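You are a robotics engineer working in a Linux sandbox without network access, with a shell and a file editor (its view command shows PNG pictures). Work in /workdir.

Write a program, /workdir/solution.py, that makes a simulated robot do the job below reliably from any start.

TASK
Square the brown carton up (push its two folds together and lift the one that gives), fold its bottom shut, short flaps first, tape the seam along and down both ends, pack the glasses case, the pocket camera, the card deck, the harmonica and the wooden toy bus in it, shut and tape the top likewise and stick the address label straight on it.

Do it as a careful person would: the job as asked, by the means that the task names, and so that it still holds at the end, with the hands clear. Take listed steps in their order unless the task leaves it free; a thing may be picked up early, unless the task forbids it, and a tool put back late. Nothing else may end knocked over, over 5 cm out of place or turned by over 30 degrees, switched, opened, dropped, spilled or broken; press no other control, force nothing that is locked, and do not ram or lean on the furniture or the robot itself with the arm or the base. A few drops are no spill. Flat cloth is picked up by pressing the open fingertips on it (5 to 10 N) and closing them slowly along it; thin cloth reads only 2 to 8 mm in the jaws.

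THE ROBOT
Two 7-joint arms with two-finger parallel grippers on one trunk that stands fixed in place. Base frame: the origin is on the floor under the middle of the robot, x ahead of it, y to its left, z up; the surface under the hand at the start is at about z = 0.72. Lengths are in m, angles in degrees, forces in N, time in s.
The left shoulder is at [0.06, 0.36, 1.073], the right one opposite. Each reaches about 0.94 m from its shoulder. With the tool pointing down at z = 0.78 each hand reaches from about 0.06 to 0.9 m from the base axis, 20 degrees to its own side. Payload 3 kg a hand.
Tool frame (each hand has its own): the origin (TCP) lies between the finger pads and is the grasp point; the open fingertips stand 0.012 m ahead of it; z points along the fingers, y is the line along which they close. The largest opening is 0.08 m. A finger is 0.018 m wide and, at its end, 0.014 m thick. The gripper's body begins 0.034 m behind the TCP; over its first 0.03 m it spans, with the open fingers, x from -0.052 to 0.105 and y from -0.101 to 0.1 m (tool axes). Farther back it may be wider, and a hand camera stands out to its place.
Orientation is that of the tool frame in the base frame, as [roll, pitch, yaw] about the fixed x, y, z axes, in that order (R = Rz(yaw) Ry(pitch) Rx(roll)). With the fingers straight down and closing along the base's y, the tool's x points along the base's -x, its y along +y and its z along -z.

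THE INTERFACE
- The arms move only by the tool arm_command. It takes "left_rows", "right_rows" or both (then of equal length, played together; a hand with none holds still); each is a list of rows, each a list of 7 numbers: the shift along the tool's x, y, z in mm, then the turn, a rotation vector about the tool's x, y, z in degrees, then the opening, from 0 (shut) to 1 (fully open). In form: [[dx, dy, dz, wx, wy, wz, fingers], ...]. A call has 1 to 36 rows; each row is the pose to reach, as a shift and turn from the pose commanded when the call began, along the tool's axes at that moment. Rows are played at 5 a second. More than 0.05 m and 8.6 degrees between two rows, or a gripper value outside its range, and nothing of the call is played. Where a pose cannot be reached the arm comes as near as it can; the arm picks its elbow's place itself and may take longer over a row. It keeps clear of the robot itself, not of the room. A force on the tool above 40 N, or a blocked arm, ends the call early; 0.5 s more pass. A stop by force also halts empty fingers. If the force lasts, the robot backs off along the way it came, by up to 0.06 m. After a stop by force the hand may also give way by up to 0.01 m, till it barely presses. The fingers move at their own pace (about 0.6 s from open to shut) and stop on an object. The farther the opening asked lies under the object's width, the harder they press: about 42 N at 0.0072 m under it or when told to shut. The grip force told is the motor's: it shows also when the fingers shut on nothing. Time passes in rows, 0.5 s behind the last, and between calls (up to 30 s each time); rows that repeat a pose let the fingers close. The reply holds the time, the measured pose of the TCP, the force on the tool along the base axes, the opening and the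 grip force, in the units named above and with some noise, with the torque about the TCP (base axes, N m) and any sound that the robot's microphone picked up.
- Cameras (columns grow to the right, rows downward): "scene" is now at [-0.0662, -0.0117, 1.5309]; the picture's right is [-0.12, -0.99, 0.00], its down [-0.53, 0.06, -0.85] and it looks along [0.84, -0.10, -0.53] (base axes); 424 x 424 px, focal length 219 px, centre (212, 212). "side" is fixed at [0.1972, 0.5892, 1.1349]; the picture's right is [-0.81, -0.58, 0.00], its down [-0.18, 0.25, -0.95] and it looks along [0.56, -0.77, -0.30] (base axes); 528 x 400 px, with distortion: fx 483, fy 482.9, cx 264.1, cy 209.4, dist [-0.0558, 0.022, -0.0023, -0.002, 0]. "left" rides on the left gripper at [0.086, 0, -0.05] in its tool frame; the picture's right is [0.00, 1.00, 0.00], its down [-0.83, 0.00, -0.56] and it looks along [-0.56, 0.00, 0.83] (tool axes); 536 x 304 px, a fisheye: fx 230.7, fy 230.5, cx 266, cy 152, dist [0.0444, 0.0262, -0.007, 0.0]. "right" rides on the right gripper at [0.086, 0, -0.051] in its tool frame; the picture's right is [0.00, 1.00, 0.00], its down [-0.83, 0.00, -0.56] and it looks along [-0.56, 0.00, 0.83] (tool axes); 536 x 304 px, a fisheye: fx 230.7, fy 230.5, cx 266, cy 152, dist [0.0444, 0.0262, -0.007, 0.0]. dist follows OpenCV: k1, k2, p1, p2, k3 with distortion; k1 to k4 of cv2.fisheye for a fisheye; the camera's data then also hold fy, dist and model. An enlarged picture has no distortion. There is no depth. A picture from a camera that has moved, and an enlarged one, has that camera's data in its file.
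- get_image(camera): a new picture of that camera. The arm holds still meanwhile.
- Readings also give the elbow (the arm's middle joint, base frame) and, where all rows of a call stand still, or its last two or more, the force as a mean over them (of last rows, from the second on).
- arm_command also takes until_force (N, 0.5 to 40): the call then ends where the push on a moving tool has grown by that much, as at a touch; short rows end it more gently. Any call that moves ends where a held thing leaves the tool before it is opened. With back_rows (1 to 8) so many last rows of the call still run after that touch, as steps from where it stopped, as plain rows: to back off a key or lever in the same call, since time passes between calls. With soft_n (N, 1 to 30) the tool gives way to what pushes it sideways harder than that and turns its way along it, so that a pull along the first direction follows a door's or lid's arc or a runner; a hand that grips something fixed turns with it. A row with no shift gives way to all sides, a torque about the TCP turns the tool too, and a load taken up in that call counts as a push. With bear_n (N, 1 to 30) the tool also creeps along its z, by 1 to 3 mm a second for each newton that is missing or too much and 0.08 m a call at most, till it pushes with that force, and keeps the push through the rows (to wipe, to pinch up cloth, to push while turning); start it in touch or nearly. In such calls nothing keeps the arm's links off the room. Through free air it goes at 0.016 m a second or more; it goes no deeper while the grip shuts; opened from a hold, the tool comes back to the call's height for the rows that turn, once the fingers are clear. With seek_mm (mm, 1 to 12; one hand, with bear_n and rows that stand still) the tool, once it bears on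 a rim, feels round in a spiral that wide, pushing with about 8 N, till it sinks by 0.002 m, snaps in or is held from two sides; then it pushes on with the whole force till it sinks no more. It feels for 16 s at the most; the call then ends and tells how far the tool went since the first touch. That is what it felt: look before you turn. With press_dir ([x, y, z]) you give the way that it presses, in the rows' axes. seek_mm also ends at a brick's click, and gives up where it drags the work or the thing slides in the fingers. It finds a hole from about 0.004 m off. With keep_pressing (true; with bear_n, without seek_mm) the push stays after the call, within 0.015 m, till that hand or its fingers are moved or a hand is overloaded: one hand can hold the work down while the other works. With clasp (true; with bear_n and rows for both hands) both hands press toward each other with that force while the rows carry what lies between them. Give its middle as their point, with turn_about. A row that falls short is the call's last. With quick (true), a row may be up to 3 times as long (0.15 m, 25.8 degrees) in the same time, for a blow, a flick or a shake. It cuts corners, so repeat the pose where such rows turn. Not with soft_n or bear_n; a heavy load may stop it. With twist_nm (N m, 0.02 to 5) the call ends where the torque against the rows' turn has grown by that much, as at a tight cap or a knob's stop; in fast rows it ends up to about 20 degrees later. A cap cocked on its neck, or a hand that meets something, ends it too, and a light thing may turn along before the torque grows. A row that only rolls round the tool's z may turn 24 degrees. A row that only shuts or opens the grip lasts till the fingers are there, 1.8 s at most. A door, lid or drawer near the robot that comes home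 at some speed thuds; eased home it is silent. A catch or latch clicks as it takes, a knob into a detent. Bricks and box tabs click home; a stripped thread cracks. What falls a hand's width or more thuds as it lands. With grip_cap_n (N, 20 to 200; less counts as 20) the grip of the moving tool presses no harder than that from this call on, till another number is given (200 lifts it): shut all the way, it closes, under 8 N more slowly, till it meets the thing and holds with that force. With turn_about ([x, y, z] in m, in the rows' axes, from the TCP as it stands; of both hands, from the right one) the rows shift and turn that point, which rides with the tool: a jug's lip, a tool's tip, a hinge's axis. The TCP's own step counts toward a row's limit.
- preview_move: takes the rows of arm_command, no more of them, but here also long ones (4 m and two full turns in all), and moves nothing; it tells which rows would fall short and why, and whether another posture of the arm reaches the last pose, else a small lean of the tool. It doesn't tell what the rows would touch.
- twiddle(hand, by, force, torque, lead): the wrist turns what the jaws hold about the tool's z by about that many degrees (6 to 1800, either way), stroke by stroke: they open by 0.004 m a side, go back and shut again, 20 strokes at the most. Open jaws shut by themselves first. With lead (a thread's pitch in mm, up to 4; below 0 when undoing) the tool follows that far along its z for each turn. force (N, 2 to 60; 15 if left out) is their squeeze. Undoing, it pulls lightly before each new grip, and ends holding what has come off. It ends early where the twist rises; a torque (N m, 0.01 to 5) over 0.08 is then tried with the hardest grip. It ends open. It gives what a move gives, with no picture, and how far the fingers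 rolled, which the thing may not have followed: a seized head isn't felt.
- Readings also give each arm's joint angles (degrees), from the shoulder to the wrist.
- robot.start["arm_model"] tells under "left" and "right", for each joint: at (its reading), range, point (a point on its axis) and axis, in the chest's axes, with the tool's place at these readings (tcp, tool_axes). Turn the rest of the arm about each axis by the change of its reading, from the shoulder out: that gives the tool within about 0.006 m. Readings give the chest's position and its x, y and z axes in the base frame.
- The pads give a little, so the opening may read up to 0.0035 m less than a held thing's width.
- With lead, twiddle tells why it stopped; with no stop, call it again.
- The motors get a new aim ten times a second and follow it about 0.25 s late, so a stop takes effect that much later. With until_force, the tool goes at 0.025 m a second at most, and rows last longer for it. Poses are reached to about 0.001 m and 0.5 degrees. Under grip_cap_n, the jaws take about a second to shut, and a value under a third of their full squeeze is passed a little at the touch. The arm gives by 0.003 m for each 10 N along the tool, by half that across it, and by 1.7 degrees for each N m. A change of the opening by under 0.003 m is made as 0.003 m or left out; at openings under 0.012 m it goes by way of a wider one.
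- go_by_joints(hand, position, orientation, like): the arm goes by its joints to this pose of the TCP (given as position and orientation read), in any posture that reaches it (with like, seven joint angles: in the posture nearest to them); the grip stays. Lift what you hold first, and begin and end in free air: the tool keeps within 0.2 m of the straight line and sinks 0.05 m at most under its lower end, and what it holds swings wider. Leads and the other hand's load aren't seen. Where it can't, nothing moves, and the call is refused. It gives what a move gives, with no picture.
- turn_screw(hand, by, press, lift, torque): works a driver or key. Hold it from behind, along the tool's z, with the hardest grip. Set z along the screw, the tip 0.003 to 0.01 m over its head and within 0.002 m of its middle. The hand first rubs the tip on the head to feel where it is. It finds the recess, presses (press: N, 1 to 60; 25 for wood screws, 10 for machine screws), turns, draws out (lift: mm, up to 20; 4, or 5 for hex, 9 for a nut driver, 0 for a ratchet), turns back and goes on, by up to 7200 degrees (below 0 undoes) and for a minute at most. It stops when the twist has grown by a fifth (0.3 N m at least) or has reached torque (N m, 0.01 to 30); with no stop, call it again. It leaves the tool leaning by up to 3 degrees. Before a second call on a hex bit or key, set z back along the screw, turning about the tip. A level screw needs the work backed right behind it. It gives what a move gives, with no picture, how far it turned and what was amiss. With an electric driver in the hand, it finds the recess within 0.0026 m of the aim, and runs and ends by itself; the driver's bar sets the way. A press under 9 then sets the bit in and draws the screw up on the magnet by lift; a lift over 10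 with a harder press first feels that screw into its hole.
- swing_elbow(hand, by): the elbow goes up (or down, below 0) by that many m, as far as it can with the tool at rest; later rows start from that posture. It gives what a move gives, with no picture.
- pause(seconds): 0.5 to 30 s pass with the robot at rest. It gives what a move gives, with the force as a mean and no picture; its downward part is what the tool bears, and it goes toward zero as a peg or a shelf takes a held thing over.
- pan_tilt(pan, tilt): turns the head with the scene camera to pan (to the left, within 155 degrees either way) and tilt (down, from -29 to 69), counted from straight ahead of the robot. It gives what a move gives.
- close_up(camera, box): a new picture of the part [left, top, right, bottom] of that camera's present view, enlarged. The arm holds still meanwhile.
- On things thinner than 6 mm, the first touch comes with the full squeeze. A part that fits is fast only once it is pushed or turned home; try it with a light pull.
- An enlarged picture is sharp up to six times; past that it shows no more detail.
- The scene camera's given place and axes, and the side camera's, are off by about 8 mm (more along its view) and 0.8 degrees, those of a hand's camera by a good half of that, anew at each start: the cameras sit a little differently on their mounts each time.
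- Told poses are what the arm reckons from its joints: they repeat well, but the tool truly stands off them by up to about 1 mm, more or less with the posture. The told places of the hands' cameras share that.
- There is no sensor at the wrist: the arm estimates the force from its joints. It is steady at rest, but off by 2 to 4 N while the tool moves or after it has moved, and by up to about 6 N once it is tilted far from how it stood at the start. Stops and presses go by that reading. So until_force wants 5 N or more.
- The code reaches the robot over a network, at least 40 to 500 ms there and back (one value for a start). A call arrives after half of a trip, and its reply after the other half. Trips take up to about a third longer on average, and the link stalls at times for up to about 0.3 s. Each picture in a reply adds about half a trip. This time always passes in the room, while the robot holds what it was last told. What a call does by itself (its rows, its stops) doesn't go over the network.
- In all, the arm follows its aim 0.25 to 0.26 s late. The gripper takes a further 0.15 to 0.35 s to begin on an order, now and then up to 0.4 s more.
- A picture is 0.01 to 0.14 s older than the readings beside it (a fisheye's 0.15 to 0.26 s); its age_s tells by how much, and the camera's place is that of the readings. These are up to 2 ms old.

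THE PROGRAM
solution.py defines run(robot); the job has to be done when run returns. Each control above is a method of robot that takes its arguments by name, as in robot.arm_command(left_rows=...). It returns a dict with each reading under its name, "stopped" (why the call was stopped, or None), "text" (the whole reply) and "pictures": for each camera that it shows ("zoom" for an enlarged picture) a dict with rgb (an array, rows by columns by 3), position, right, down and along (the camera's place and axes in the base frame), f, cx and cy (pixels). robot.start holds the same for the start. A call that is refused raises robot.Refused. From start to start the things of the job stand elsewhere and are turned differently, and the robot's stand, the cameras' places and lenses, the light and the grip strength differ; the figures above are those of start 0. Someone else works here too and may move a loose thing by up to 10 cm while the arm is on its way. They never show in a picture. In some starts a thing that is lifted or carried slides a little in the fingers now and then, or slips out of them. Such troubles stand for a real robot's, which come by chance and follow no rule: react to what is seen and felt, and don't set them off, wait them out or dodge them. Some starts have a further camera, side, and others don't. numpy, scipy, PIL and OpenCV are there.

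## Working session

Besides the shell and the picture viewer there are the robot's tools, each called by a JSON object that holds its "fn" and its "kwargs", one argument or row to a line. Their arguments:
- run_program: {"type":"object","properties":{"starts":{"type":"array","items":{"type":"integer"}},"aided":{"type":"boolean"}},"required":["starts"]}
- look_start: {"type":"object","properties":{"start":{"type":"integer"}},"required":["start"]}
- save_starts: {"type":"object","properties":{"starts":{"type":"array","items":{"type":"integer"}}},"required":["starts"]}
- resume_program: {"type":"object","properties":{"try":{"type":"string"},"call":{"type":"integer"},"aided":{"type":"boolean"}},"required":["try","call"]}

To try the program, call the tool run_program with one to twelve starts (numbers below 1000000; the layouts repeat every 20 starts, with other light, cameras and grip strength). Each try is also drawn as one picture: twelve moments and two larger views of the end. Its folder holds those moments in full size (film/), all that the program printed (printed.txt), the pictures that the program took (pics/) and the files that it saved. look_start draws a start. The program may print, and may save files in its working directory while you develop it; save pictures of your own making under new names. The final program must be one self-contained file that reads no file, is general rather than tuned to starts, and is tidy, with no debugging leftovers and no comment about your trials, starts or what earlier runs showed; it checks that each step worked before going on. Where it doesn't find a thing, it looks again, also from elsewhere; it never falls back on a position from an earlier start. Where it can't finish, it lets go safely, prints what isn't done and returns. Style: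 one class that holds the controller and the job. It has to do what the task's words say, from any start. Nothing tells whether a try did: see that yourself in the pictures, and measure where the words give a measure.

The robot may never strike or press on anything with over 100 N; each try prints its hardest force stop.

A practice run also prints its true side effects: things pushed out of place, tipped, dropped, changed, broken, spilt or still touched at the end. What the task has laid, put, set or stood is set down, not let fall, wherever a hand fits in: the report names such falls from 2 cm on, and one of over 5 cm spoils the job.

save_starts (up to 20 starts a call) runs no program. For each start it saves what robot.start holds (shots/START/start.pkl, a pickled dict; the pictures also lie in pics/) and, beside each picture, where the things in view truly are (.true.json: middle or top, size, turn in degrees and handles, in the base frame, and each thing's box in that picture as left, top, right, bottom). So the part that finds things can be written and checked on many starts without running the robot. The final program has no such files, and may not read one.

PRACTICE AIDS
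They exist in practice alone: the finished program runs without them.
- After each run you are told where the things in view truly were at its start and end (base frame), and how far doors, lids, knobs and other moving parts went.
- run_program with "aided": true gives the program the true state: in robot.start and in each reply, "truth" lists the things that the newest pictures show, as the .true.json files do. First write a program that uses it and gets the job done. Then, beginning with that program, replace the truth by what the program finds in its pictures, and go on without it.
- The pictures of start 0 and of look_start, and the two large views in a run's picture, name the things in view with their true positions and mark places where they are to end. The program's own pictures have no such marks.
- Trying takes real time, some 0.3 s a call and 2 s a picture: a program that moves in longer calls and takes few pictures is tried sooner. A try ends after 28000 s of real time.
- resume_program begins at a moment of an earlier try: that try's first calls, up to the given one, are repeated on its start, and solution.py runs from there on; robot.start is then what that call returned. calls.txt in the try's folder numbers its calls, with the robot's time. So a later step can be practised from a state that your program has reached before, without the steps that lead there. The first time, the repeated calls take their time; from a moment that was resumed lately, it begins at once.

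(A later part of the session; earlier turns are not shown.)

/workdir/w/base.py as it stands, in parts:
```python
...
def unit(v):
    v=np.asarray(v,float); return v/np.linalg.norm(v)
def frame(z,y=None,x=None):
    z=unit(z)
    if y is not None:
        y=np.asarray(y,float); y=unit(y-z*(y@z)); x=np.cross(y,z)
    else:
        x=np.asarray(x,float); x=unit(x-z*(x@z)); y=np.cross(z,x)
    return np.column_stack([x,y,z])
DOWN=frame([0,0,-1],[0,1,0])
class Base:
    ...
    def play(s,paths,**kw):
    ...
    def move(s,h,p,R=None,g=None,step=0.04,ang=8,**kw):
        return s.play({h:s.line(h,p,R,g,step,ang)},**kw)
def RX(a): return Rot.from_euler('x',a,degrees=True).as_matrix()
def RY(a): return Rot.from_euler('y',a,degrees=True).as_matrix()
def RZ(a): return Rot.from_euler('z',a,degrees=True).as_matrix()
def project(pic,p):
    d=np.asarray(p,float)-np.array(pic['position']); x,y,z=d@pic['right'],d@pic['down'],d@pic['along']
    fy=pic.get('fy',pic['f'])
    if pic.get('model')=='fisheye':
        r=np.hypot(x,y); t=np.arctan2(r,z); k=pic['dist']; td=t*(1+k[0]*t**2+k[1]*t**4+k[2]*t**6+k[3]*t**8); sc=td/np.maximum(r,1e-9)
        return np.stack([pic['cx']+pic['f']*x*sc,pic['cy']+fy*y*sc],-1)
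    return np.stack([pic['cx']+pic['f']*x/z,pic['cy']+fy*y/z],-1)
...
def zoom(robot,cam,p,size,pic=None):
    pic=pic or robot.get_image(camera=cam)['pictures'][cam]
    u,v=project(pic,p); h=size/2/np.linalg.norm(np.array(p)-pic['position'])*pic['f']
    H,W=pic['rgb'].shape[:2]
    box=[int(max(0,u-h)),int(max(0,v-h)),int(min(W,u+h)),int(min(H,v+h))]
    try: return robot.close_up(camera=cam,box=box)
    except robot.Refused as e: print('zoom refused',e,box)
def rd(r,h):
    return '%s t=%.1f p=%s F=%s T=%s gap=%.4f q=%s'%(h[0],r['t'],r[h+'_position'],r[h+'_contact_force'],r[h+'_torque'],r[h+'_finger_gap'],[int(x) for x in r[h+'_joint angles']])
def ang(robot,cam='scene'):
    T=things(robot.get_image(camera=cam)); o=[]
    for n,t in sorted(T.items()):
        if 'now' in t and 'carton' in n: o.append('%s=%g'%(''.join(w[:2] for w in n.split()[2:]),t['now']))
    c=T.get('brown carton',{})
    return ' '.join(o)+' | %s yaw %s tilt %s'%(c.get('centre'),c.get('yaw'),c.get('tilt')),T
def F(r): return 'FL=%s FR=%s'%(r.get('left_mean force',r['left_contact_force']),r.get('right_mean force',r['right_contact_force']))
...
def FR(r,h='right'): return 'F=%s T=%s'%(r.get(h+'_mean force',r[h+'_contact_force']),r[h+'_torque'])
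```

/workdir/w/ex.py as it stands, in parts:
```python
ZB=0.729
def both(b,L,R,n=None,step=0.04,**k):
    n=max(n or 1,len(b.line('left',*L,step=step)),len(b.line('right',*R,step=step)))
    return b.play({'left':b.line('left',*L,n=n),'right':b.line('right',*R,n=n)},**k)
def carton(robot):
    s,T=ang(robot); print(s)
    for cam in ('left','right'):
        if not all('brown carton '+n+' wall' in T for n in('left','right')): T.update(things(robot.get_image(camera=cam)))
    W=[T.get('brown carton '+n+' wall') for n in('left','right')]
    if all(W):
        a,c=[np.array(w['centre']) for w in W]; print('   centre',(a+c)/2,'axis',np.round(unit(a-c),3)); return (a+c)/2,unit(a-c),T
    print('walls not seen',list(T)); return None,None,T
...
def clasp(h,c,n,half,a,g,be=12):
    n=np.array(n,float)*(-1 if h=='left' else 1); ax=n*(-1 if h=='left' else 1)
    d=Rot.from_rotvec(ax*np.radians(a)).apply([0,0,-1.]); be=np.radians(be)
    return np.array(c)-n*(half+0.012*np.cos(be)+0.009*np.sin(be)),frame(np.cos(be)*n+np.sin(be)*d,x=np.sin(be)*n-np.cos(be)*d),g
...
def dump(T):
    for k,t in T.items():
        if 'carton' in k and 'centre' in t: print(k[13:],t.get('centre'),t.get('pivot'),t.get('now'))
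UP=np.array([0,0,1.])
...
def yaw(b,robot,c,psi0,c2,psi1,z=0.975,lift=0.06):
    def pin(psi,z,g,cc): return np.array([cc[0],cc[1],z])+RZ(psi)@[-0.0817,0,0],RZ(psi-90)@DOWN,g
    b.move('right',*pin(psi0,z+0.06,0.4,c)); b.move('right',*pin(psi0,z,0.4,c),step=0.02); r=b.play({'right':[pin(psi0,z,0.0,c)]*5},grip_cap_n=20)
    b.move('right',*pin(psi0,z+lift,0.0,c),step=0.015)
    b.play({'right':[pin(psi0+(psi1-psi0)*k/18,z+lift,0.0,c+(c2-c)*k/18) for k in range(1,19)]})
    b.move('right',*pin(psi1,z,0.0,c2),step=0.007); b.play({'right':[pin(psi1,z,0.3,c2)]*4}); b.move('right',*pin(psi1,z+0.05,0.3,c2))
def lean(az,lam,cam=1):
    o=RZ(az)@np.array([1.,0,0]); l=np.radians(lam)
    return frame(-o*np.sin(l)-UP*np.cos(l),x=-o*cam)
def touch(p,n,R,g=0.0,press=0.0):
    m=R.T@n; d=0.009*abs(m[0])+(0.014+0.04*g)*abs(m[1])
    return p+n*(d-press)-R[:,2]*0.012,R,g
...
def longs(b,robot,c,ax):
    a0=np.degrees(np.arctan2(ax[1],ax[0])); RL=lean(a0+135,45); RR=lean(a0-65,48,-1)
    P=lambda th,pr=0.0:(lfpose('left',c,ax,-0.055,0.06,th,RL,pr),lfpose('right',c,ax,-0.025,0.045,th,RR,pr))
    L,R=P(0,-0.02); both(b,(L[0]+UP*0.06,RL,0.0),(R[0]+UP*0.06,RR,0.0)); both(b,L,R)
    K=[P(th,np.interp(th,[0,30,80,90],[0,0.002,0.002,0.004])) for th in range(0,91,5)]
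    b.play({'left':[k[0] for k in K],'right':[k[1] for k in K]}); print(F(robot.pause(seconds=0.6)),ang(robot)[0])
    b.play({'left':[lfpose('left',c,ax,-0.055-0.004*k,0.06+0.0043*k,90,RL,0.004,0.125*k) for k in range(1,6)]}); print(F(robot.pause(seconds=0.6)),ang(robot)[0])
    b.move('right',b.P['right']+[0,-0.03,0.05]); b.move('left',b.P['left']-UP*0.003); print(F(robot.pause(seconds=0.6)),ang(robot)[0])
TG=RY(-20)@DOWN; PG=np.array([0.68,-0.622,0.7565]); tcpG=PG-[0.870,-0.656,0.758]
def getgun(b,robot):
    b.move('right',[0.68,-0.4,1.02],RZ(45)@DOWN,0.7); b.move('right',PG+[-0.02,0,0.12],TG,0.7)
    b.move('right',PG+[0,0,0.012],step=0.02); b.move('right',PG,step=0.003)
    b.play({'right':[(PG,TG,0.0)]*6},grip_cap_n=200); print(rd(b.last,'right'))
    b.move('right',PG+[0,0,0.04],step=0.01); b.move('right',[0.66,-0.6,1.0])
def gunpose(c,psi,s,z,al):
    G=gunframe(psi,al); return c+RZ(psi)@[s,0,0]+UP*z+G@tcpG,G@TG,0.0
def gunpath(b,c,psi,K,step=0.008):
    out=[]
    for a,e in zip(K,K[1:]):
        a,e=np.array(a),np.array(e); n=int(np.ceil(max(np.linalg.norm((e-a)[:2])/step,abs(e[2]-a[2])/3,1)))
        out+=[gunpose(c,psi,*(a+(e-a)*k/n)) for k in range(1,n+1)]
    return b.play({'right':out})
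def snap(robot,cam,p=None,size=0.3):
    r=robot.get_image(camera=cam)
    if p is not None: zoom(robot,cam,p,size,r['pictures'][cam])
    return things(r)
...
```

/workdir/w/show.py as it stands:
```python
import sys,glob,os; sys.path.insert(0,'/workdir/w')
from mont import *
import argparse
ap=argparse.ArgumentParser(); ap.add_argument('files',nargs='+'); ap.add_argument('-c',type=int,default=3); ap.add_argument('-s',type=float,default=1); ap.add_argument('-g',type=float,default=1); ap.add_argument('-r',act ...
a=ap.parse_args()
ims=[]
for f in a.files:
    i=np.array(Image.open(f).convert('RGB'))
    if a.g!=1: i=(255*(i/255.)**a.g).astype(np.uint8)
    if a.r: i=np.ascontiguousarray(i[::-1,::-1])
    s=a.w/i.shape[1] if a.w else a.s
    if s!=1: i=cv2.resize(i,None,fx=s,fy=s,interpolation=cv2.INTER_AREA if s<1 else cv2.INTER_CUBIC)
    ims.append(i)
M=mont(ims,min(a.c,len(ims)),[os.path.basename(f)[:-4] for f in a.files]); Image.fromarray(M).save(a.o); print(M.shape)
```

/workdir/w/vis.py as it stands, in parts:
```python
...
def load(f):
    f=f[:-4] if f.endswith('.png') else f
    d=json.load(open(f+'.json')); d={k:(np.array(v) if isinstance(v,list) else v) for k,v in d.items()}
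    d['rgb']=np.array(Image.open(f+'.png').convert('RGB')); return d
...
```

```bash
cd /workdir
cat w/base.py w/ex.py > solution.py; cat >> solution.py <<'EOF'
def run(robot):
    b=Base(robot)
    c,n,T=carton(robot)
    yaw(b,robot,c*[1,1,0],np.degrees(np.arctan2(n[1],n[0]))-90,np.array([0.705,-0.168,0]),68)
    b.move('right',[0.72,-0.30,1.05],RZ(90)@DOWN,0.0)
    c,n,T=carton(robot); c[2]=0.911; n=unit([-n[0],-n[1],0])
    longs(b,robot,c,n); print(rd(b.last,'left'))
    b.move('left',b.P['left']-UP*0.002)
    c,n,T=carton(robot); c[2]=0.9128; psi=np.degrees(np.arctan2(n[1],n[0]))%360
    ax=RZ(psi-180)@np.array([1.,0,0]); lat=np.cross(UP,ax)
    getgun(b,robot)
    b.move('right',*gunpose(c+[0,-0.15,0],psi,-0.13,0.06,-25)); b.move('right',*gunpose(c,psi,-0.14,0.03,0))
    def go(*K,step=0.006):
        gunpath(b,c,psi,[go.k,*K],step); go.k=K[-1]; print(K[-1],FR(b.last),b.last['right_finger_gap'])
    go.k=(-0.14,0.03,0)
    go((-0.133,-0.05,10),step=0.015); print(rd(b.last,'right'))
    go((-0.121,-0.05,10),step=0.003); go((-0.121,-0.005,10)); go((-0.119,0.004,10),(-0.114,0.009,5),(-0.105,0.0095,0)); go((-0.01,0.0095,-10))
    print(ang(robot,'side')[0])
    b.move('left',b.P['left']+UP*0.025); RL=lean(psi-180+95,50); print(ang(robot,'side')[0],FR(b.last))
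    b.move('left',*touch(c+lat*0.055+UP*0.02,UP,RL,0.9)); r=b.move('left',*touch(c+lat*0.055,UP,RL,0.9,0.005),step=0.005); print(FR(r,'left'))
    print(ang(robot,'side')[0],FR(b.last))
    go((0.03,0.009,-15)); go((0.07,0.009,-20)); go((0.108,0.008,-35)); go((0.113,0.008,-55)); go((0.122,0.007,-62),(0.128,0,-66),(0.128,-0.008,-68),(0.119,-0.010,-68))
    go((0.119,-0.03,-68)); go((0.119,-0.05,-68)); print(rd(b.last,'right'))
    go((0.135,-0.05,-68)); snap(robot,'side',c+[-0.11,0.03,-0.04],0.18)
    go((0.135,0.03,-55),step=0.02); go((0.13,0.09,-35),step=0.02)
    b.move('right',*gunpose(c+[0,-0.15,0],psi,0.08,0.09,-35)); print(rd(b.last,'right'))
    b.move('left',b.P['left']+[0,0.03,0.05]); b.move('left',[0.55,0.25,1.05],DOWN)
    b.move('right',[0.66,-0.6,1.0],TG); snap(robot,'scene',c+[0,0,-0.03],0.3); carton(robot)
    b.move('right',PG+[0,0,0.03],step=0.02); r=b.move('right',PG+[0,0,0.001],step=0.004); print(rd(r,'right'))
    b.play({'right':[(b.P['right'],TG,0.7)]*4}); b.move('right',PG+[-0.02,0,0.12]); b.move('right',[0.6,-0.4,1.05],DOWN)
    print(snap(robot,'right').get('red tape gun'))
EOF
```

```text
(no output)
```

{"fn": "resume_program", "kwargs": {
  "try": "030_start1",
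  "call": 43,
  "aided": true
}}

```text
start 1: the program ran to its end; ended at 231 s after 72 calls; force stops 0; side effects: none; picture: runs/044_start1/film.png
truly, at the start (base frame, m): brown carton middle [0.705, -0.11, 0.731], turned -90.0 degrees; glasses case middle [0.87, 0.12, 0.746], turned -90.0 degrees; brown carton inside top [0.66, -0.11, 0.812], turned -90.0 degrees; pocket camera middle [0.77, 0.195, 0.743], turned -90.0 degrees; card deck middle [0.77, 0.074, 0.738], turned -90.0 degrees; harmonica middle [0.66, 0.12, 0.739], turned -90.0 degrees; wooden toy bus middle [0.695, -0.465, 0.746], turned -90.0 degrees; address label middle [0.825, -0.475, 0.804], turned -90.0 degrees; brown carton back bottom flap middle [0.614, -0.27, 0.74], turned to 0.0 degrees (shut 90.0, open 0.0); brown carton front bottom flap middle [0.614, -0.11, 0.731], turned to 0.0 degrees (shut 90.0, open 0.0); brown carton left bottom flap middle [0.618, -0.08, 0.737], turned to 0.0 degrees (shut 90.0, open 0.0); brown carton back wall middle [0.705, -0.27, 0.74], turned to 178.0 degrees (shut 90.0, open 0.0); brown carton left wall middle [0.705, -0.08, 0.737], turned to 2.0 degrees (shut 90.0, open 0.0); green work board middle [0.735, -0.21, 0.724], turned -90.0 degrees; brown carton back top flap middle [0.796, -0.27, 0.74], turned to 0.0 degrees (shut 90.0, open 0.0); brown carton left top flap middle [0.792, -0.08, 0.737], turned to 0.0 degrees (shut 90.0, open 0.0)
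truly, at the end (base frame, m): brown carton middle [0.69, -0.254, 0.86], turned -12.0 degrees; glasses case middle [0.87, 0.12, 0.746], turned -90.0 degrees; brown carton inside top [0.707, -0.174, 0.905], turned -12.0 degrees; pocket camera middle [0.77, 0.195, 0.743], turned -90.0 degrees; card deck middle [0.77, 0.074, 0.738], turned -90.0 degrees; harmonica middle [0.66, 0.12, 0.739], turned -90.0 degrees; wooden toy bus middle [0.695, -0.465, 0.746], turned -90.0 degrees; address label middle [0.825, -0.475, 0.804], turned -90.0 degrees; brown carton front bottom flap middle [0.698, -0.214, 0.911], turned to 90.2 degrees (shut 90.0, open 0.0); brown carton left bottom flap middle [0.635, -0.157, 0.907], turned to 90.0 degrees (shut 90.0, open 0.0); brown carton right bottom flap middle [0.773, -0.19, 0.907], turned to 90.0 degrees (shut 90.0, open 0.0); brown carton left wall middle [0.594, -0.149, 0.86], turned to 92.2 degrees (shut 90.0, open 0.0); brown carton back bottom flap middle [0.709, -0.132, 0.911], turned to 90.3 degrees (shut 90.0, open 0.0); brown carton front top flap middle [0.69, -0.253, 0.769], turned to 1.3 degrees (shut 90.0, open 0.0); brown carton right wall middle [0.813, -0.197, 0.86], turned to 92.2 degrees (shut 90.0, open 0.0); brown carton left top flap middle [0.594, -0.149, 0.773], turned to -0.2 degrees (shut 90.0, open 0.0)
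truly, parts that move: brown carton back bottom flap turns from 90 (shut) to 0 (open) degrees: 0 at the start, 0 to 90.3 on the way, 90.3 at the end; brown carton front bottom flap turns from 90 (shut) to 0 (open) degrees: 0 at the start, -2.8 to 90.3 on the way, 90.2 at the end; brown carton left bottom flap turns from 90 (shut) to 0 (open) degrees: 0 at the start, 0 to 90.2 on the way, 90 at the end; brown carton back wall turns from 90 (shut) to 0 (open) degrees: 178 at the start, 87.7 to 178 on the way, 87.8 at the end; brown carton left wall turns from 90 (shut) to 0 (open) degrees: 2 at the start, 2 to 92.3 on the way, 92.2 at the end; brown carton back top flap turns from 90 (shut) to 0 (open) degrees: 0 at the start, -0.4 to 0 on the way, -0.4 at the end; brown carton left top flap turns from 90 (shut) to 0 (open) degrees: 0 at the start, -0.2 to 0 on the way, -0.2 at the end; brown carton right bottom flap turns from 90 (shut) to 0 (open) degrees: 88.8 at the start, 88.7 to 90.2 on the way, 90 at the end
8, 0.21, 0.37] gap=0.0218 q=[-1, 60, -1, 45, 74, 76, 88]
NOTE heard: rip
(-0.121, -0.05, 10) F=[8.6, -2.2, -5.6] T=[0.23, -0.57, 0.62] 0.0218
NOTE heard: rip
(-0.121, -0.005, 10) F=[5.8, -1.9, -6.6] T=[0.13, -0.52, 0.21] 0.0218
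NOTE heard: rip
(-0.105, 0.0095, 0) F=[5.6, 0.1, 2.7] T=[0.32, 0.09, 0.35] 0.0218
NOTE heard: rip, rip, rip
(-0.01, 0.0095, -10) F=[5.4, -0.6, 4.2] T=[0.29, 0.13, 0.46] 0.0218
babofl=90.3 bawa=87.8 frbofl=90.3 lebofl=90.2 letofl=-0.2 lewa=92.2 ribofl=90.2 | [0.679, -0.249, 0.86] yaw -16.0 tilt 90
babofl=90.3 bawa=87.8 frbofl=90.3 lebofl=90.2 letofl=-0.2 lewa=92.2 ribofl=90.2 | [0.679, -0.247, 0.86] yaw -16.0 tilt 90 F=[4.3, -0.4, 4.4] T=[0.28, 0.09, 0.3]
F=[-1.5, -1.3, 11.3] T=[0.11, -0.11, -0.14]
babofl=90.3 bawa=87.8 frbofl=90.3 lebofl=90.2 lewa=92.2 ribofl=90.2 riwa=92.2 | [0.68, -0.246, 0.86] yaw -16.0 tilt 90 F=[3.5, 0.1, 4.0] T=[0.33, 0.13, 0.28]
NOTE heard: rip
(0.03, 0.009, -15) F=[6.5, 0.4, 6.6] T=[0.22, 0.01, 0.46] 0.0218
NOTE heard: rip
(0.07, 0.009, -20) F=[3.0, -0.8, 4.6] T=[0.28, -0.01, 0.36] 0.0218
NOTE heard: rip
(0.108, 0.008, -35) F=[3.4, -0.4, 3.0] T=[0.12, -0.41, 0.34] 0.0218
(0.113, 0.008, -55) F=[3.3, 0.4, -0.3] T=[0.25, -0.21, 0.24] 0.0218
NOTE heard: rip
(0.119, -0.01, -68) F=[-2.4, 1.8, -4.1] T=[0.2, 0.85, 0.11] 0.0218
NOTE heard: rip
(0.119, -0.03, -68) F=[-0.3, 1.9, -2.9] T=[0.07, 0.74, 0.37] 0.0218
NOTE heard: rip
(0.119, -0.05, -68) F=[-1.2, 2.4, -3.4] T=[0.14, 0.82, 0.24] 0.0218
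r t=202.6 p=[0.4262, -0.0886, 0.9667] F=[-1.2, 2.4, -3.4] T=[0.14, 0.82, 0.24] gap=0.0218 q=[12, -7, 14, 164, 148, 62, -54]
(0.135, -0.05, -68) F=[4.4, 0.7, -6.8] T=[0.51, 0.21, 0.35] 0.0218
(0.135, 0.03, -55) F=[2.7, 1.2, -5.4] T=[0.31, 0.41, 0.1] 0.0218
NOTE heard: snap
(0.13, 0.09, -35) F=[1.9, -0.1, -6.7] T=[0.33, 0.2, 0.09] 0.0218
r t=210.2 p=[0.5449, -0.2738, 1.1784] F=[2.4, 1.0, -4.6] T=[0.18, 0.51, 0.19] gap=0.0218 q=[8, -22, -13, 142, 82, 59, 27]
babofl=90.3 bawa=87.8 frbofl=90.2 frtofl=1.3 ribofl=90 | [0.69, -0.254, 0.86] yaw -12.0 tilt 90
walls not seen ['brown carton', 'glasses case', 'brown carton inside', 'pocket camera', 'card deck', 'harmonica', 'wooden toy bus', 'address label', 'red tape gun', 'label feeder', 'brown carton front bottom flap', 'brown carton front top flap', 'brown carton back wall', 'brown carton right bottom flap', 'small soap dish', 'brown carton back bottom flap']
r t=225.2 p=[0.6808, -0.6198, 0.7563] F=[-1.0, 1.4, -1.6] T=[-0.29, 0.31, 0.12] gap=0.0218 q=[-14, 46, -6, 104, 47, 15, -62]
None
```

```bash
cd /workdir; head -12 runs/044_start1/printed.txt | cut -c1-250; ls runs/044_start1/pics runs/044_start1/film; python3 w/show.py runs/044_start1/pics/*zoom.png $(ls runs/044_start1/film/*.png | tail -1) -c 3 -w 520 -g 0.7; tail -3 runs/044_start1/calls.txt
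```

```text
babofl=0.4 bawa=90.8 frbofl=0 lebofl=88.5 lewa=89.2 ribofl=88.8 ritofl=0 riwa=89.2 | [0.598, -0.126, 0.86] yaw -91.0 tilt 90
   centre [ 0.68   -0.1285  0.86  ] axis [0.018 1.    0.   ]
babofl=0.4 bawa=92.4 frbofl=-0 frtofl=0.8 lebofl=88.4 lewa=87.6 ribofl=88.7 riwa=87.6 | [0.673, -0.243, 0.86] yaw -22.0 tilt 90
   centre [ 0.706 -0.168  0.86 ] axis [-0.927  0.374  0.   ]
FL=[0.9, 1.45, 8.77] FR=[2.53, -1.04, 7.98] babofl=90.3 bawa=92.4 frbofl=90.1 frtofl=1.3 lebofl=90 lewa=87.6 ribofl=90 riwa=87.6 | [0.682, -0.238, 0.86] yaw -16.0 tilt 90
FL=[3.95, 1.42, 6.97] FR=[1.7, -0.22, 6.4] babofl=90.3 bawa=87.7 frbofl=90.3 lebofl=90 letofl=-0.2 lewa=92.3 ribofl=90 riwa=92.3 | [0.678, -0.251, 0.859] yaw -16.0 tilt 90
FL=[1.89, 2.43, 13.47] FR=[1.91, -1.05, -0.83] babofl=90.3 bawa=87.8 frbofl=90.3 lebofl=90 letofl=-0.2 lewa=92.2 ribofl=90 riwa=92.2 | [0.679, -0.248, 0.86] yaw -16.0 tilt 90
l t=150.8 p=[0.6327, -0.1316, 0.9277] F=[1.9, 2.6, 13.4] T=[0.16, -0.02, -0.27] gap=0.0495 q=[16, 39, 30, 101, 47, 5, 100]
babofl=90.3 bawa=87.8 frbofl=90.3 lebofl=90 letofl=-0.2 lewa=92.2 ribofl=90 riwa=92.2 | [0.679, -0.249, 0.86] yaw -16.0 tilt 90
   centre [ 0.6985 -0.1695  0.86  ] axis [-0.96   0.281  0.   ]
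r t=163.7 p=[0.6795, -0.6201, 0.7562] F=[-1.8, -1.3, 4.0] T=[-0.33, 0.31, 0.19] gap=0.0218 q=[-17, 45, -3, 105, 41, 13, -58]
(-0.133, -0.05, 10) F=[3.3, 0.2, -4.5] T=[0.08, 0.21, 0.37] 0.0218
runs/044_start1/film:
00_112s.png
01_120s.png
02_127s.png
03_135s.png
04_146s.png
05_152s.png
06_153s.png
07_172s.png
08_195s.png
09_219s.png
10_220s.png
11_231s.png

runs/044_start1/pics:
057_scene.json
057_scene.png
070_scene.json
070_scene.png
076_scene.json
076_scene.png
079_scene.json
079_scene.png
083_scene.json
083_scene.png
085_scene.json
085_scene.png
103_side.json
103_side.png
105_side.json
105_side.png
108_side.json
108_side.png
118_side.json
118_side.png
119_zoom.json
119_zoom.png
128_scene.json
128_scene.png
129_zoom.json
129_zoom.png
130_scene.json
130_scene.png
131_left.json
131_left.png
132_right.json
132_right.png
138_right.json
138_right.png
(520, 1560, 3)
113 228.6 s arm_command
114 230.8 s arm_command
115 230.9 s get_image
```

View /workdir/w/v.png

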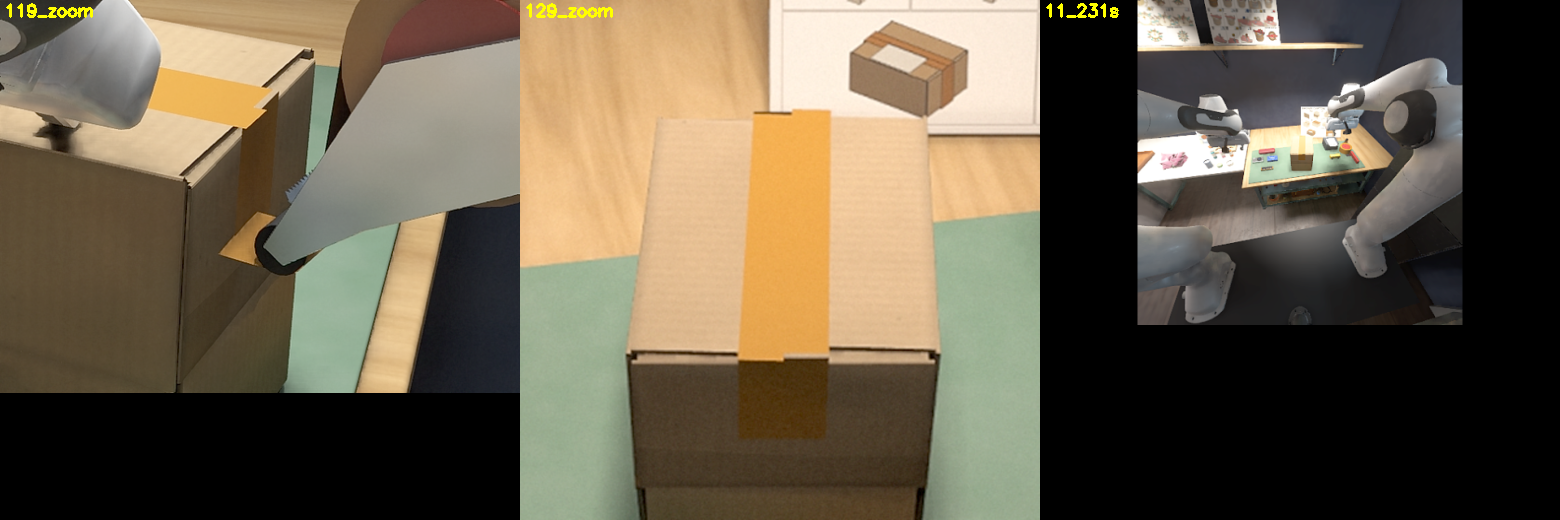

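```bash
cd /workdir
cat >> w/ex.py <<'EOF'
def flip(b,robot,c,n,c2,n2,z0=0.84):
    half=0.0835; g=0.9; z1=ZB+0.9128-z0
    C=lambda c,z,half,a,n:[clasp(h,[c[0],c[1],z],n,half,a,g,12*np.cos(np.radians(a))) for h in('left','right')]
    both(b,*C(c,1.0,half+0.06,-90,n)); both(b,*C(c,0.93,half+0.04,-180,n)); both(b,*C(c,z0,half+0.02,-180,n),step=0.02)
    both(b,*C(c,z0,half-0.0065,-180,n),step=0.004); print('clasp',F(robot.pause(seconds=0.6)),ang(robot)[0])
    both(b,*C(c,0.92,half-0.0065,-180,n),step=0.02)
    P=[C(c+(c2-c)*k/30,0.92,half-0.0065,-180+6*k,unit(n+(n2-n)*k/30)) for k in range(1,31)]
    b.play({'left':[p[0] for p in P],'right':[p[1] for p in P]}); print('rolled',F(robot.pause(seconds=0.6))); carton(robot)
    both(b,*C(c2,z1+0.008,half-0.0065,0,n2),step=0.02); both(b,*C(c2,z1-0.001,half-0.0065,0,n2),step=0.002); print('down',F(robot.pause(seconds=0.6)))
    print(rd(b.last,'left')); print(rd(b.last,'right'))
    both(b,*C(c2,z1,half+0.02,0,n2),step=0.006); both(b,*C(c2,1.0,half+0.06,0,n2))
EOF
cat w/base.py w/ex.py > solution.py; cat >> solution.py <<'EOF'
def run(robot):
    b=Base(robot)
    c=np.array([0.7035,-0.173,0]); n=RZ(-12)@np.array([0,1.,0]); c2=np.array([0.69,-0.14,0])
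    flip(b,robot,c,n,c2,n)
    both(b,([0.55,0.25,1.05],DOWN,1.0),([0.68,-0.25,1.03],RZ(-12)@DOWN,0.4))
    c,a,T=carton(robot)
    yaw(b,robot,c2,78,np.array([0.68,-0.12,0]),0,z=0.897,lift=0.015)
    b.move('right',[0.6,-0.4,1.05],DOWN)
    c,a,T=carton(robot); dump(T)
    pic=robot.get_image(camera='scene')['pictures']['scene']; e=np.array(pic['position'])
    p=np.array([0.5,0.1,1.1]); v=unit(p+[0,0,0.07]-e)
    for R in(frame(np.cross(v,[0,-1,0])*-1,y=-v),):
        pass
    z=unit(-UP+v*(UP@v)); print(z)
    for R in(frame(z,x=-v),frame(z,y=v)):
        b.move('left',p,R,1.0); print(rd(b.last,'left'),b.last['left_orientation']); snap(robot,'scene',p-z*0.1,0.36)
    b.move('left',[0.55,0.25,1.05],DOWN)
EOF
```

```text
(no output)
```

{"fn": "resume_program", "kwargs": {
  "try": "044_start1",
  "call": 115,
  "aided": true
}}

```text
start 1: the program ran to its end; ended at 289 s after 35 calls; force stops 0; side effects: none; picture: runs/045_start1/film.png
truly, at the start (base frame, m): brown carton middle [0.705, -0.11, 0.731], turned -90.0 degrees; glasses case middle [0.87, 0.12, 0.746], turned -90.0 degrees; brown carton inside top [0.66, -0.11, 0.812], turned -90.0 degrees; pocket camera middle [0.77, 0.195, 0.743], turned -90.0 degrees; card deck middle [0.77, 0.074, 0.738], turned -90.0 degrees; harmonica middle [0.66, 0.12, 0.739], turned -90.0 degrees; wooden toy bus middle [0.695, -0.465, 0.746], turned -90.0 degrees; address label middle [0.825, -0.475, 0.804], turned -90.0 degrees; brown carton back bottom flap middle [0.614, -0.27, 0.74], turned to 0.0 degrees (shut 90.0, open 0.0); brown carton front bottom flap middle [0.614, -0.11, 0.731], turned to 0.0 degrees (shut 90.0, open 0.0); brown carton left bottom flap middle [0.618, -0.08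, 0.737], turned to 0.0 degrees (shut 90.0, open 0.0); brown carton back wall middle [0.705, -0.27, 0.74], turned to 178.0 degrees (shut 90.0, open 0.0); brown carton left wall middle [0.705, -0.08, 0.737], turned to 2.0 degrees (shut 90.0, open 0.0); green work board middle [0.735, -0.21, 0.724], turned -90.0 degrees; brown carton back top flap middle [0.796, -0.27, 0.74], turned to 0.0 degrees (shut 90.0, open 0.0); brown carton left top flap middle [0.792, -0.08, 0.737], turned to 0.0 degrees (shut 90.0, open 0.0)
truly, at the end (base frame, m): brown carton middle [0.597, -0.121, 0.781], turned 90.0 degrees; glasses case middle [0.87, 0.12, 0.746], turned -90.0 degrees; pocket camera middle [0.77, 0.195, 0.743], turned -90.0 degrees; card deck middle [0.77, 0.074, 0.738], turned -90.0 degrees; harmonica middle [0.66, 0.12, 0.739], turned -90.0 degrees; wooden toy bus middle [0.695, -0.465, 0.746], turned -90.0 degrees; address label middle [0.825, -0.475, 0.804], turned -90.0 degrees; brown carton left top flap middle [0.68, -0.235, 0.869], turned to -0.2 degrees (shut 90.0, open 0.0); brown carton left wall middle [0.68, -0.235, 0.781], turned to 92.0 degrees (shut 90.0, open 0.0); brown carton front top flap middle [0.597, -0.121, 0.873], turned to 0.0 degrees (shut 90.0, open 0.0); brown carton right top flap middle [0.679, -0.012, 0.869], turned to 0.0 degrees (shut 90.0, open 0.0); brown carton back top flap middle [0.761, -0.126, 0.873], turned to 0.5 degrees (shut 90.0, open 0.0); brown carton left bottom flap middle [0.681, -0.195, 0.735], turned to 89.9 degrees (shut 90.0, open 0.0); red tape gun middle [0.73, -0.603, 0.758], turned 0.0 degrees; label feeder middle [0.851, -0.475, 0.766], turned -90.0 degrees; brown carton right wall middle [0.679, -0.012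, 0.781], turned to 92.0 degrees (shut 90.0, open 0.0)
truly, parts that move: brown carton back bottom flap turns from 90 (shut) to 0 (open) degrees: 0 at the start, 0 to 90.3 on the way, 90.2 at the end; brown carton front bottom flap turns from 90 (shut) to 0 (open) degrees: 0 at the start, -2.8 to 90.3 on the way, 90.2 at the end; brown carton left bottom flap turns from 90 (shut) to 0 (open) degrees: 0 at the start, 0 to 90.2 on the way, 89.9 at the end; brown carton back wall turns from 90 (shut) to 0 (open) degrees: 178 at the start, 87.7 to 178 on the way, 88 at the end; brown carton left wall turns from 90 (shut) to 0 (open) degrees: 2 at the start, 2 to 92.3 on the way, 92 at the end; brown carton back top flap turns from 90 (shut) to 0 (open) degrees: 0 at the start, -1.2 to 1.9 on the way, 0.5 at the end; brown carton left top flap turns from 90 (shut) to 0 (open) degrees: 0 at the start, -0.2 to 0 on the way, -0.2 at the end; brown carton right bottom flap turns from 90 (shut) to 0 (open) degrees: 88.8 at the start, 88.7 to 90.3 on the way, 89.9 at the end
clasp FL=[-0.25, 14.44, 0.55] FR=[1.32, -16.38, -0.32] babofl=90.3 batofl=0.5 bawa=88 frbofl=90.2 frtofl=1.2 lebofl=90 ribofl=90 | [0.69, -0.254, 0.86] yaw -12.0 tilt 90
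rolled FL=[1.47, 9.12, 0.39] FR=[0.44, -10.97, 0.11]
babofl=90.3 batofl=0.5 bawa=88 frbofl=90.2 frtofl=1.2 lebofl=90 lewa=92 ribofl=90 riwa=92 | [0.673, -0.22, 0.894] yaw 168.0 tilt 91
   centre [ 0.693  -0.141   0.8935] axis [ 0.978 -0.206  0.004]
down FL=[0.14, 7.61, 7.76] FR=[-0.61, -11.06, 8.41]
l t=253.2 p=[0.7124, -0.046, 0.8049] F=[0.4, 7.7, 8.1] T=[0.29, 0.07, -0.07] gap=0.0725 q=[1, 73, 28, 65, 59, 64, 51]
r t=253.2 p=[0.6711, -0.2354, 0.804] F=[-0.8, -11.1, 8.7] T=[0.16, 0.18, 0.53] gap=0.0722 q=[2, 47, -8, 106, 94, 81, 27]
batofl=0.5 bawa=88 frbofl=90.2 frtofl=1.2 letofl=-0.2 lewa=92 ritofl=0 riwa=92 | [0.673, -0.22, 0.781] yaw 168.0 tilt 90
   centre [ 0.6925 -0.1405  0.781 ] axis [ 0.978 -0.21   0.   ]
batofl=0.5 frtofl=0 lebofl=89.9 letofl=-0.2 lewa=92 ritofl=0 riwa=92 | [0.597, -0.121, 0.781] yaw 90.0 tilt 90
   centre [ 0.6795 -0.1235  0.781 ] axis [ 0.004 -1.     0.   ]
 [0.597, -0.121, 0.781] None None
left top flap [0.68, -0.235, 0.869] [0.68, -0.235, 0.828] -0.2
left wall [0.68, -0.235, 0.781] [0.76, -0.236, 0.781] 92.0
front top flap [0.597, -0.121, 0.873] [0.597, -0.121, 0.832] 0.0
right top flap [0.679, -0.012, 0.869] [0.679, -0.012, 0.828] 0.0
back top flap [0.761, -0.126, 0.873] [0.761, -0.126, 0.832] 0.5
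left bottom flap [0.681, -0.195, 0.735] [0.68, -0.235, 0.735] 89.9
right wall [0.679, -0.012, 0.781] [0.599, -0.011, 0.781] 92.0
[-0.49021711 -0.09809442 -0.86606274]
l t=282.2 p=[0.5004, 0.1001, 1.1012] F=[0.3, -1.1, 0.5] T=[0.08, -0.12, -0.06] gap=0.0800 q=[-2, 8, 27, 103, 13, 93, 35] [-179.9, -29.9, -168.5]
l t=285.5 p=[0.5008, 0.0994, 1.1005] F=[0.3, -0.3, 0.9] T=[-0.02, -0.11, 0.01] gap=0.0800 q=[-6, 9, 31, 103, 13, 93, -54] [-150.1, 0.1, 101.3]
```

```bash
cd /workdir; ls runs/045_start1/pics; tail -3 runs/045_start1/calls.txt; cd w; cat > t1.py <<'EOF'
from vis import *
import glob
fs=sorted(glob.glob('/workdir/runs/045_start1/pics/*zoom.png'))[-2:]
P=[np.array([0.5004,0.1001,1.1012]),np.array([0.5008,0.0994,1.1005])]
O=[[-179.9,-29.9,-168.5],[-150.1,0.1,101.3]]
ims=[]
for f,p,o,ax in zip(fs,P,O,(1,0)):
    pic=load(f); R=Rot.from_euler('xyz',o,degrees=True).as_matrix()
    a=np.arange(-0.15,0.15,0.0004); z=np.arange(-0.27,0.04,0.0004); Z,A=np.meshgrid(z,a,indexing='ij')
    W=p+A[...,None]*R[:,ax]+Z[...,None]*R[:,2]
    uv=project(pic,W).astype(np.float32); im=cv2.remap(pic['rgb'],uv[...,0]-.5,uv[...,1]-.5,cv2.INTER_LINEAR)
    im=(255*(im/255.)**0.6).astype(np.uint8)
    for zz in np.arange(-0.26,0.04,0.02):
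        r=int((zz+0.27)/0.0004); cv2.putText(im,'%.2f'%zz,(0,r+3),0,0.4,(255,255,0),1)
        for aa in np.arange(-0.14,0.15,0.02): cv2.circle(im,(int((aa+0.15)/0.0004),r),1,(0,255,255),-1)
    for aa in np.arange(-0.12,0.15,0.04): cv2.putText(im,'%.2f'%aa,(int((aa+0.15)/0.0004)-14,12),0,0.4,(255,255,0),1)
    ims.append(im)
Image.fromarray(np.hstack(ims)).save('v.png')
EOF
python3 t1.py
```

```text
140_right.json
140_right.png
147_scene.json
147_scene.png
151_scene.json
151_scene.png
158_scene.json
158_scene.png
169_scene.json
169_scene.png
170_scene.json
170_scene.png
172_scene.json
172_scene.png
173_zoom.json
173_zoom.png
175_scene.json
175_scene.png
176_zoom.json
176_zoom.png
148 285.6 s get_image
149 285.7 s close_up
150 288.6 s arm_command
```

View /workdir/w/v.png

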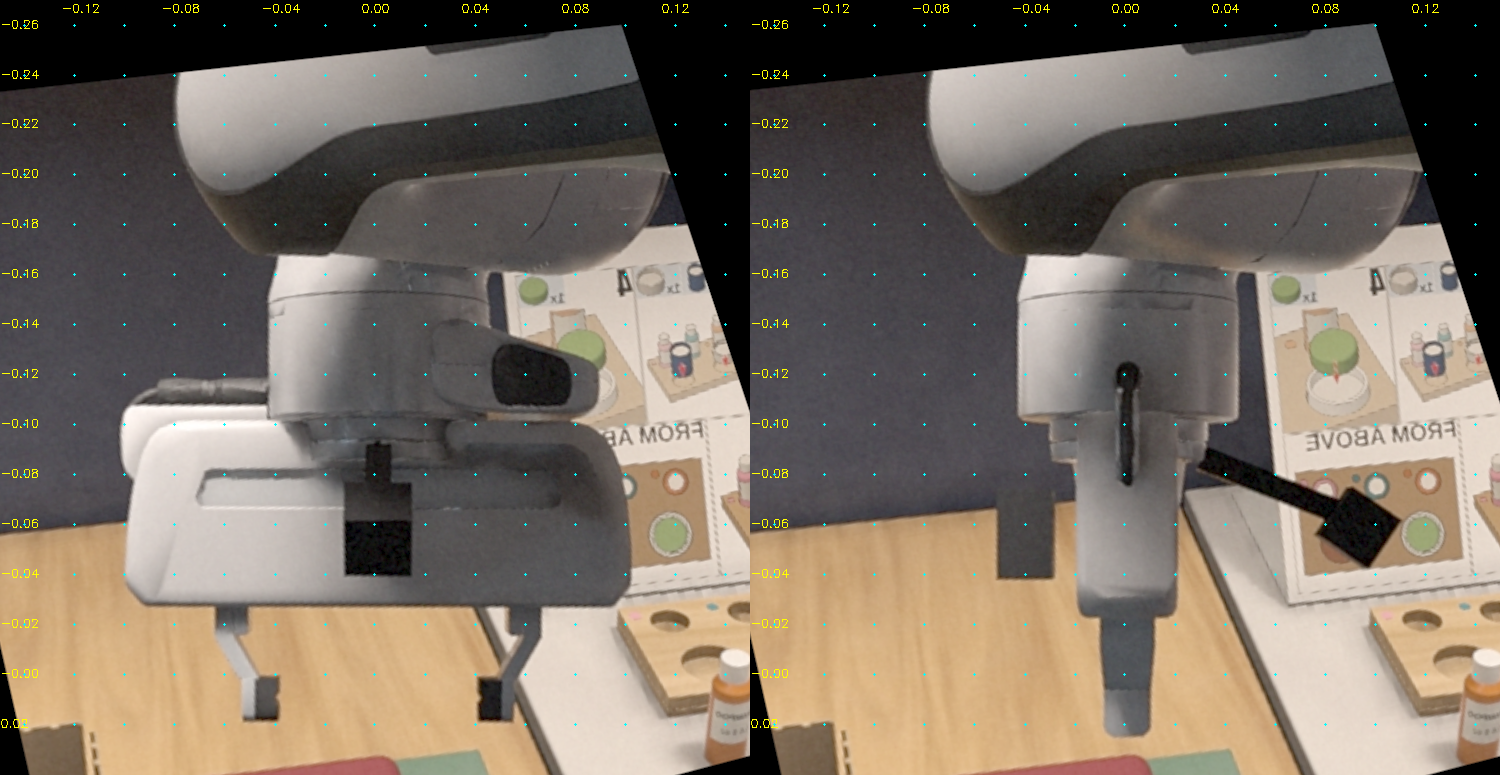

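```bash
cd /workdir
cat w/base.py w/ex.py > solution.py; cat >> solution.py <<'EOF'
def run(robot):
    b=Base(robot); c=np.array([0.6795,-0.1235,0.7365])
    def pick(h,p,R,w):
        b.move(h,np.array(p)+UP*0.15,R,1.0); b.move(h,np.array(p)+UP*0.02); b.move(h,p,step=0.01); f0=robot.pause(seconds=0.6)
        b.play({h:[(b.P[h],R,0.0)]*7},grip_cap_n=20); print(rd(b.last,h))
        b.move(h,np.array(p)+UP*0.03,step=0.01); f1=robot.pause(seconds=0.6); print('weight',FR(f0,h),FR(f1,h)); b.move(h,[p[0],p[1],0.98])
    tl=RY(10)
    R=tl@DOWN
    pick('right',[0.695,-0.465,0.756],RZ(90)@R,0.039)
    b.move('right',c+[0.02,0,0.25],R); 
    for z in(0.2,0.13,0.10,0.085): r=b.move('right',c+[0.02,0,z],step=0.015); print(z,rd(r,'right'),ang(robot,'right')[0][-40:])
    snap(robot,'side',c+[0,0,0.15],0.4)
    b.play({'right':[(b.P['right'],R,0.8)]*4}); b.move('right',c+[0.02,0,0.25],step=0.02); snap(robot,'right'); b.move('right',[0.6,-0.4,1.05],DOWN)
    pick('left',[0.66,0.12,0.744],RZ(-90)@R,0.027)
    R=RX(-8)@R
    b.move('left',c+[0.015,0,0.25],R); snap(robot,'left')
    for z in(0.2,0.13,0.10,0.08): r=b.move('left',c+[0.015,-0.008,z],step=0.015); print(z,rd(r,'left'))
    b.play({'left':[(b.P['left'],R,0.6)]*4}); b.move('left',c+[0.015,0,0.25],step=0.02); snap(robot,'left')
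    for n,p,R,w in(('deck',[0.77,0.074,0.742],RZ(-90)@tl@DOWN,0.057),('cam',[0.77,0.195,0.745],RZ(-90)@tl@DOWN,0.055),('case',[0.87,0.14,0.75],RY(-15)@RZ(-90)@DOWN,0.054)):
        print(n); pick('left',p,R,w); b.move('left',np.array(p)+UP*0.02); b.move('left',p,step=0.005); b.play({'left':[(b.P['left'],R,1.0)]*4}); b.move('left',np.array(p)+[0,0,0.12]); snap(robot,'left'); b.move('left',np.array(p)+[-0.03,0.03,0.2])
EOF
```

```text
(no output)
```

{"fn": "resume_program", "kwargs": {
  "try": "045_start1",
  "call": 150,
  "aided": true
}}

```text
start 1: the program crashed; ended at 354 s after 45 calls; force stops 1, the hardest at 81 N; side effects: parcel back top is still touched; parcel right top is still touched; left harmonica was dropped, not set down; harmonica was let fall 14 cm into its place; picture: runs/046_start1/film.png
truly, at the start (base frame, m): brown carton middle [0.705, -0.11, 0.731], turned -90.0 degrees; glasses case middle [0.87, 0.12, 0.746], turned -90.0 degrees; brown carton inside top [0.66, -0.11, 0.812], turned -90.0 degrees; pocket camera middle [0.77, 0.195, 0.743], turned -90.0 degrees; card deck middle [0.77, 0.074, 0.738], turned -90.0 degrees; harmonica middle [0.66, 0.12, 0.739], turned -90.0 degrees; wooden toy bus middle [0.695, -0.465, 0.746], turned -90.0 degrees; address label middle [0.825, -0.475, 0.804], turned -90.0 degrees; brown carton back bottom flap middle [0.614, -0.27, 0.74], turned to 0.0 degrees (shut 90.0, open 0.0); brown carton front bottom flap middle [0.614, -0.11, 0.731], turned to 0.0 degrees (shut 90.0, open 0.0); brown carton left bottom flap middle [0.618, -0.08, 0.737], turned to 0.0 degrees (shut 90.0, open 0.0); brown carton back wall middle [0.705, -0.27, 0.74], turned to 178.0 degrees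 (shut 90.0, open 0.0); brown carton left wall middle [0.705, -0.08, 0.737], turned to 2.0 degrees (shut 90.0, open 0.0); green work board middle [0.735, -0.21, 0.724], turned -90.0 degrees; brown carton back top flap middle [0.796, -0.27, 0.74], turned to 0.0 degrees (shut 90.0, open 0.0); brown carton left top flap middle [0.792, -0.08, 0.737], turned to 0.0 degrees (shut 90.0, open 0.0)
truly, at the end (base frame, m): brown carton middle [0.598, -0.1, 0.804], turned 87.0 degrees; glasses case middle [0.87, 0.12, 0.746], turned -90.0 degrees; brown carton inside top [0.678, -0.112, 0.757], turned 87.0 degrees; pocket camera middle [0.77, 0.195, 0.743], turned -90.0 degrees; card deck middle [0.77, 0.074, 0.738], turned -90.0 degrees; harmonica middle [0.69, -0.113, 0.762], turned -7.0 degrees; wooden toy bus middle [0.695, -0.465, 0.746], turned -90.0 degrees; address label middle [0.825, -0.475, 0.804], turned -90.0 degrees; brown carton back top flap middle [0.77, -0.1, 0.888], turned to -6.5 degrees (shut 90.0, open 0.0); brown carton right top flap middle [0.69, 0.022, 0.867], turned to -6.8 degrees (shut 90.0, open 0.0); brown carton back wall middle [0.761, -0.115, 0.799], turned to 88.0 degrees (shut 90.0, open 0.0); brown carton right wall middle [0.685, 0.003, 0.782], turned to 92.0 degrees (shut 90.0, open 0.0); brown carton front top flap middle [0.603, -0.085, 0.894], turned to 0.0 degrees (shut 90.0, open 0.0); brown carton right bottom flap middle [0.68, -0.045, 0.743], turned to 89.9 degrees (shut 90.0, open 0.0); brown carton back bottom flap middle [0.718, -0.121, 0.75], turned to 90.2 degrees (shut 90.0, open 0.0); brown carton left top flap middle [0.679, -0.203, 0.906], turned to -0.2 degrees (shut 90.0, open 0.0)
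truly, parts that move: brown carton back bottom flap turns from 90 (shut) to 0 (open) degrees: 0 at the start, 0 to 90.3 on the way, 90.2 at the end; brown carton front bottom flap turns from 90 (shut) to 0 (open) degrees: 0 at the start, 0 to 90.2 on the way, 90 at the end; brown carton left bottom flap turns from 90 (shut) to 0 (open) degrees: 0 at the start, 0 to 90 on the way, 89.9 at the end; brown carton back wall turns from 90 (shut) to 0 (open) degrees: 178 at the start, 87.9 to 178 on the way, 88 at the end; brown carton left wall turns from 90 (shut) to 0 (open) degrees: 2 at the start, 2 to 92.1 on the way, 92 at the end; brown carton back top flap turns from 90 (shut) to 0 (open) degrees: 0 at the start, -7.5 to 1.9 on the way, -6.5 at the end; brown carton left top flap turns from 90 (shut) to 0 (open) degrees: 0 at the start, -0.2 to 0 on the way, -0.2 at the end; brown carton front top flap turns from 90 (shut) to 0 (open) degrees: 1.3 at the start, -2.6 to 1.3 on the way, 0 at the end
0.015 m and 0.0 degrees)
OFF left [ 0.694 -0.132  0.836] [0.6882, -0.1147, 0.9081]
0.1 l t=343.9 p=[0.6882, -0.1147, 0.9081] F=[0.2, 0.7, -0.6] T=[-0.03, -0.16, 0.0] gap=0.0265 q=[30, 73, 16, 25, -5, 87, 24]
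NOTE left hand out of reach, approached as far as the arm can: row 2 (row 2: the arm is stretched; short by 0.007 m and 0.0 degrees)
OFF left [ 0.694 -0.132  0.816] [0.6887, -0.1164, 0.889]
0.08 l t=344.9 p=[0.6887, -0.1164, 0.889] F=[0.2, 0.5, -0.6] T=[-0.01, -0.13, -0.02] gap=0.0265 q=[30, 74, 16, 25, -5, 85, 24]
NOTE heard: thud
NOTE left hand out of reach, approached as far as the arm can: row 3 (row 3: the arm is stretched; short by 0.011 m and 0.0 degrees)
OFF left [ 0.694 -0.124  0.986] [0.6893, -0.1189, 0.9369]
deck
NOTE left hand out of reach, approached as far as the arm can: row 2 (row 2: the arm is stretched; short by 0.009 m and 4.0 degrees)
OFF left [0.77  0.074 0.892] [0.6976, -0.0935, 0.9314]
NOTE stopped in row 5 (left hand): the force on the tool passed its limit at 81 N (the readings are from after the stop); the commanded pose is now the measured one
NOTE left hand out of reach, approached as far as the arm can: row 1 (row 1: joint 4 at its end (1 is at the shoulder); short by 0.01 m and 0.0 degrees)
OFF left [0.77  0.074 0.742] [0.732, -0.0448, 0.8782]
Traceback (most recent call last):
  File "solution.py", line 233, in run
    print(n); pick('left',p,R,w); b.move('left',np.array(p)+UP*0.02); b.move('left',p,step=0.005); b.play({'left':[(b.P['left'],R,1.0)]*4}); b.move('left',np.array(p)+[0,0,0.12]); snap(robot,'left'); b.move('left',np.array(p)+[-0.03,0.03,0.2])
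              ~~~~^^^^^^^^^^^^^^
  File "solution.py", line 218, in pick
    b.play({h:[(b.P[h],R,0.0)]*7},grip_cap_n=20); print(rd(b.last,h))
    ~~~~~~^^^^^^^^^^^^^^^^^^^^^^^^^^^^^^^^^^^^^^
  File "solution.py", line 32, in play
    s.last=s.r.arm_command(**{h+'_rows':s.rows(h,p[i:i+36]) for h,p in paths.items()},**kw)
           ~~~~~~~~~~~~~~~^^^^^^^^^^^^^^^^^^^^^^^^^^^^^^^^^^^^^^^^^^^^^^^^^^^^^^^^^^^^^^^^^
Refused: row 1 steps farther than a row can; nothing moved
```

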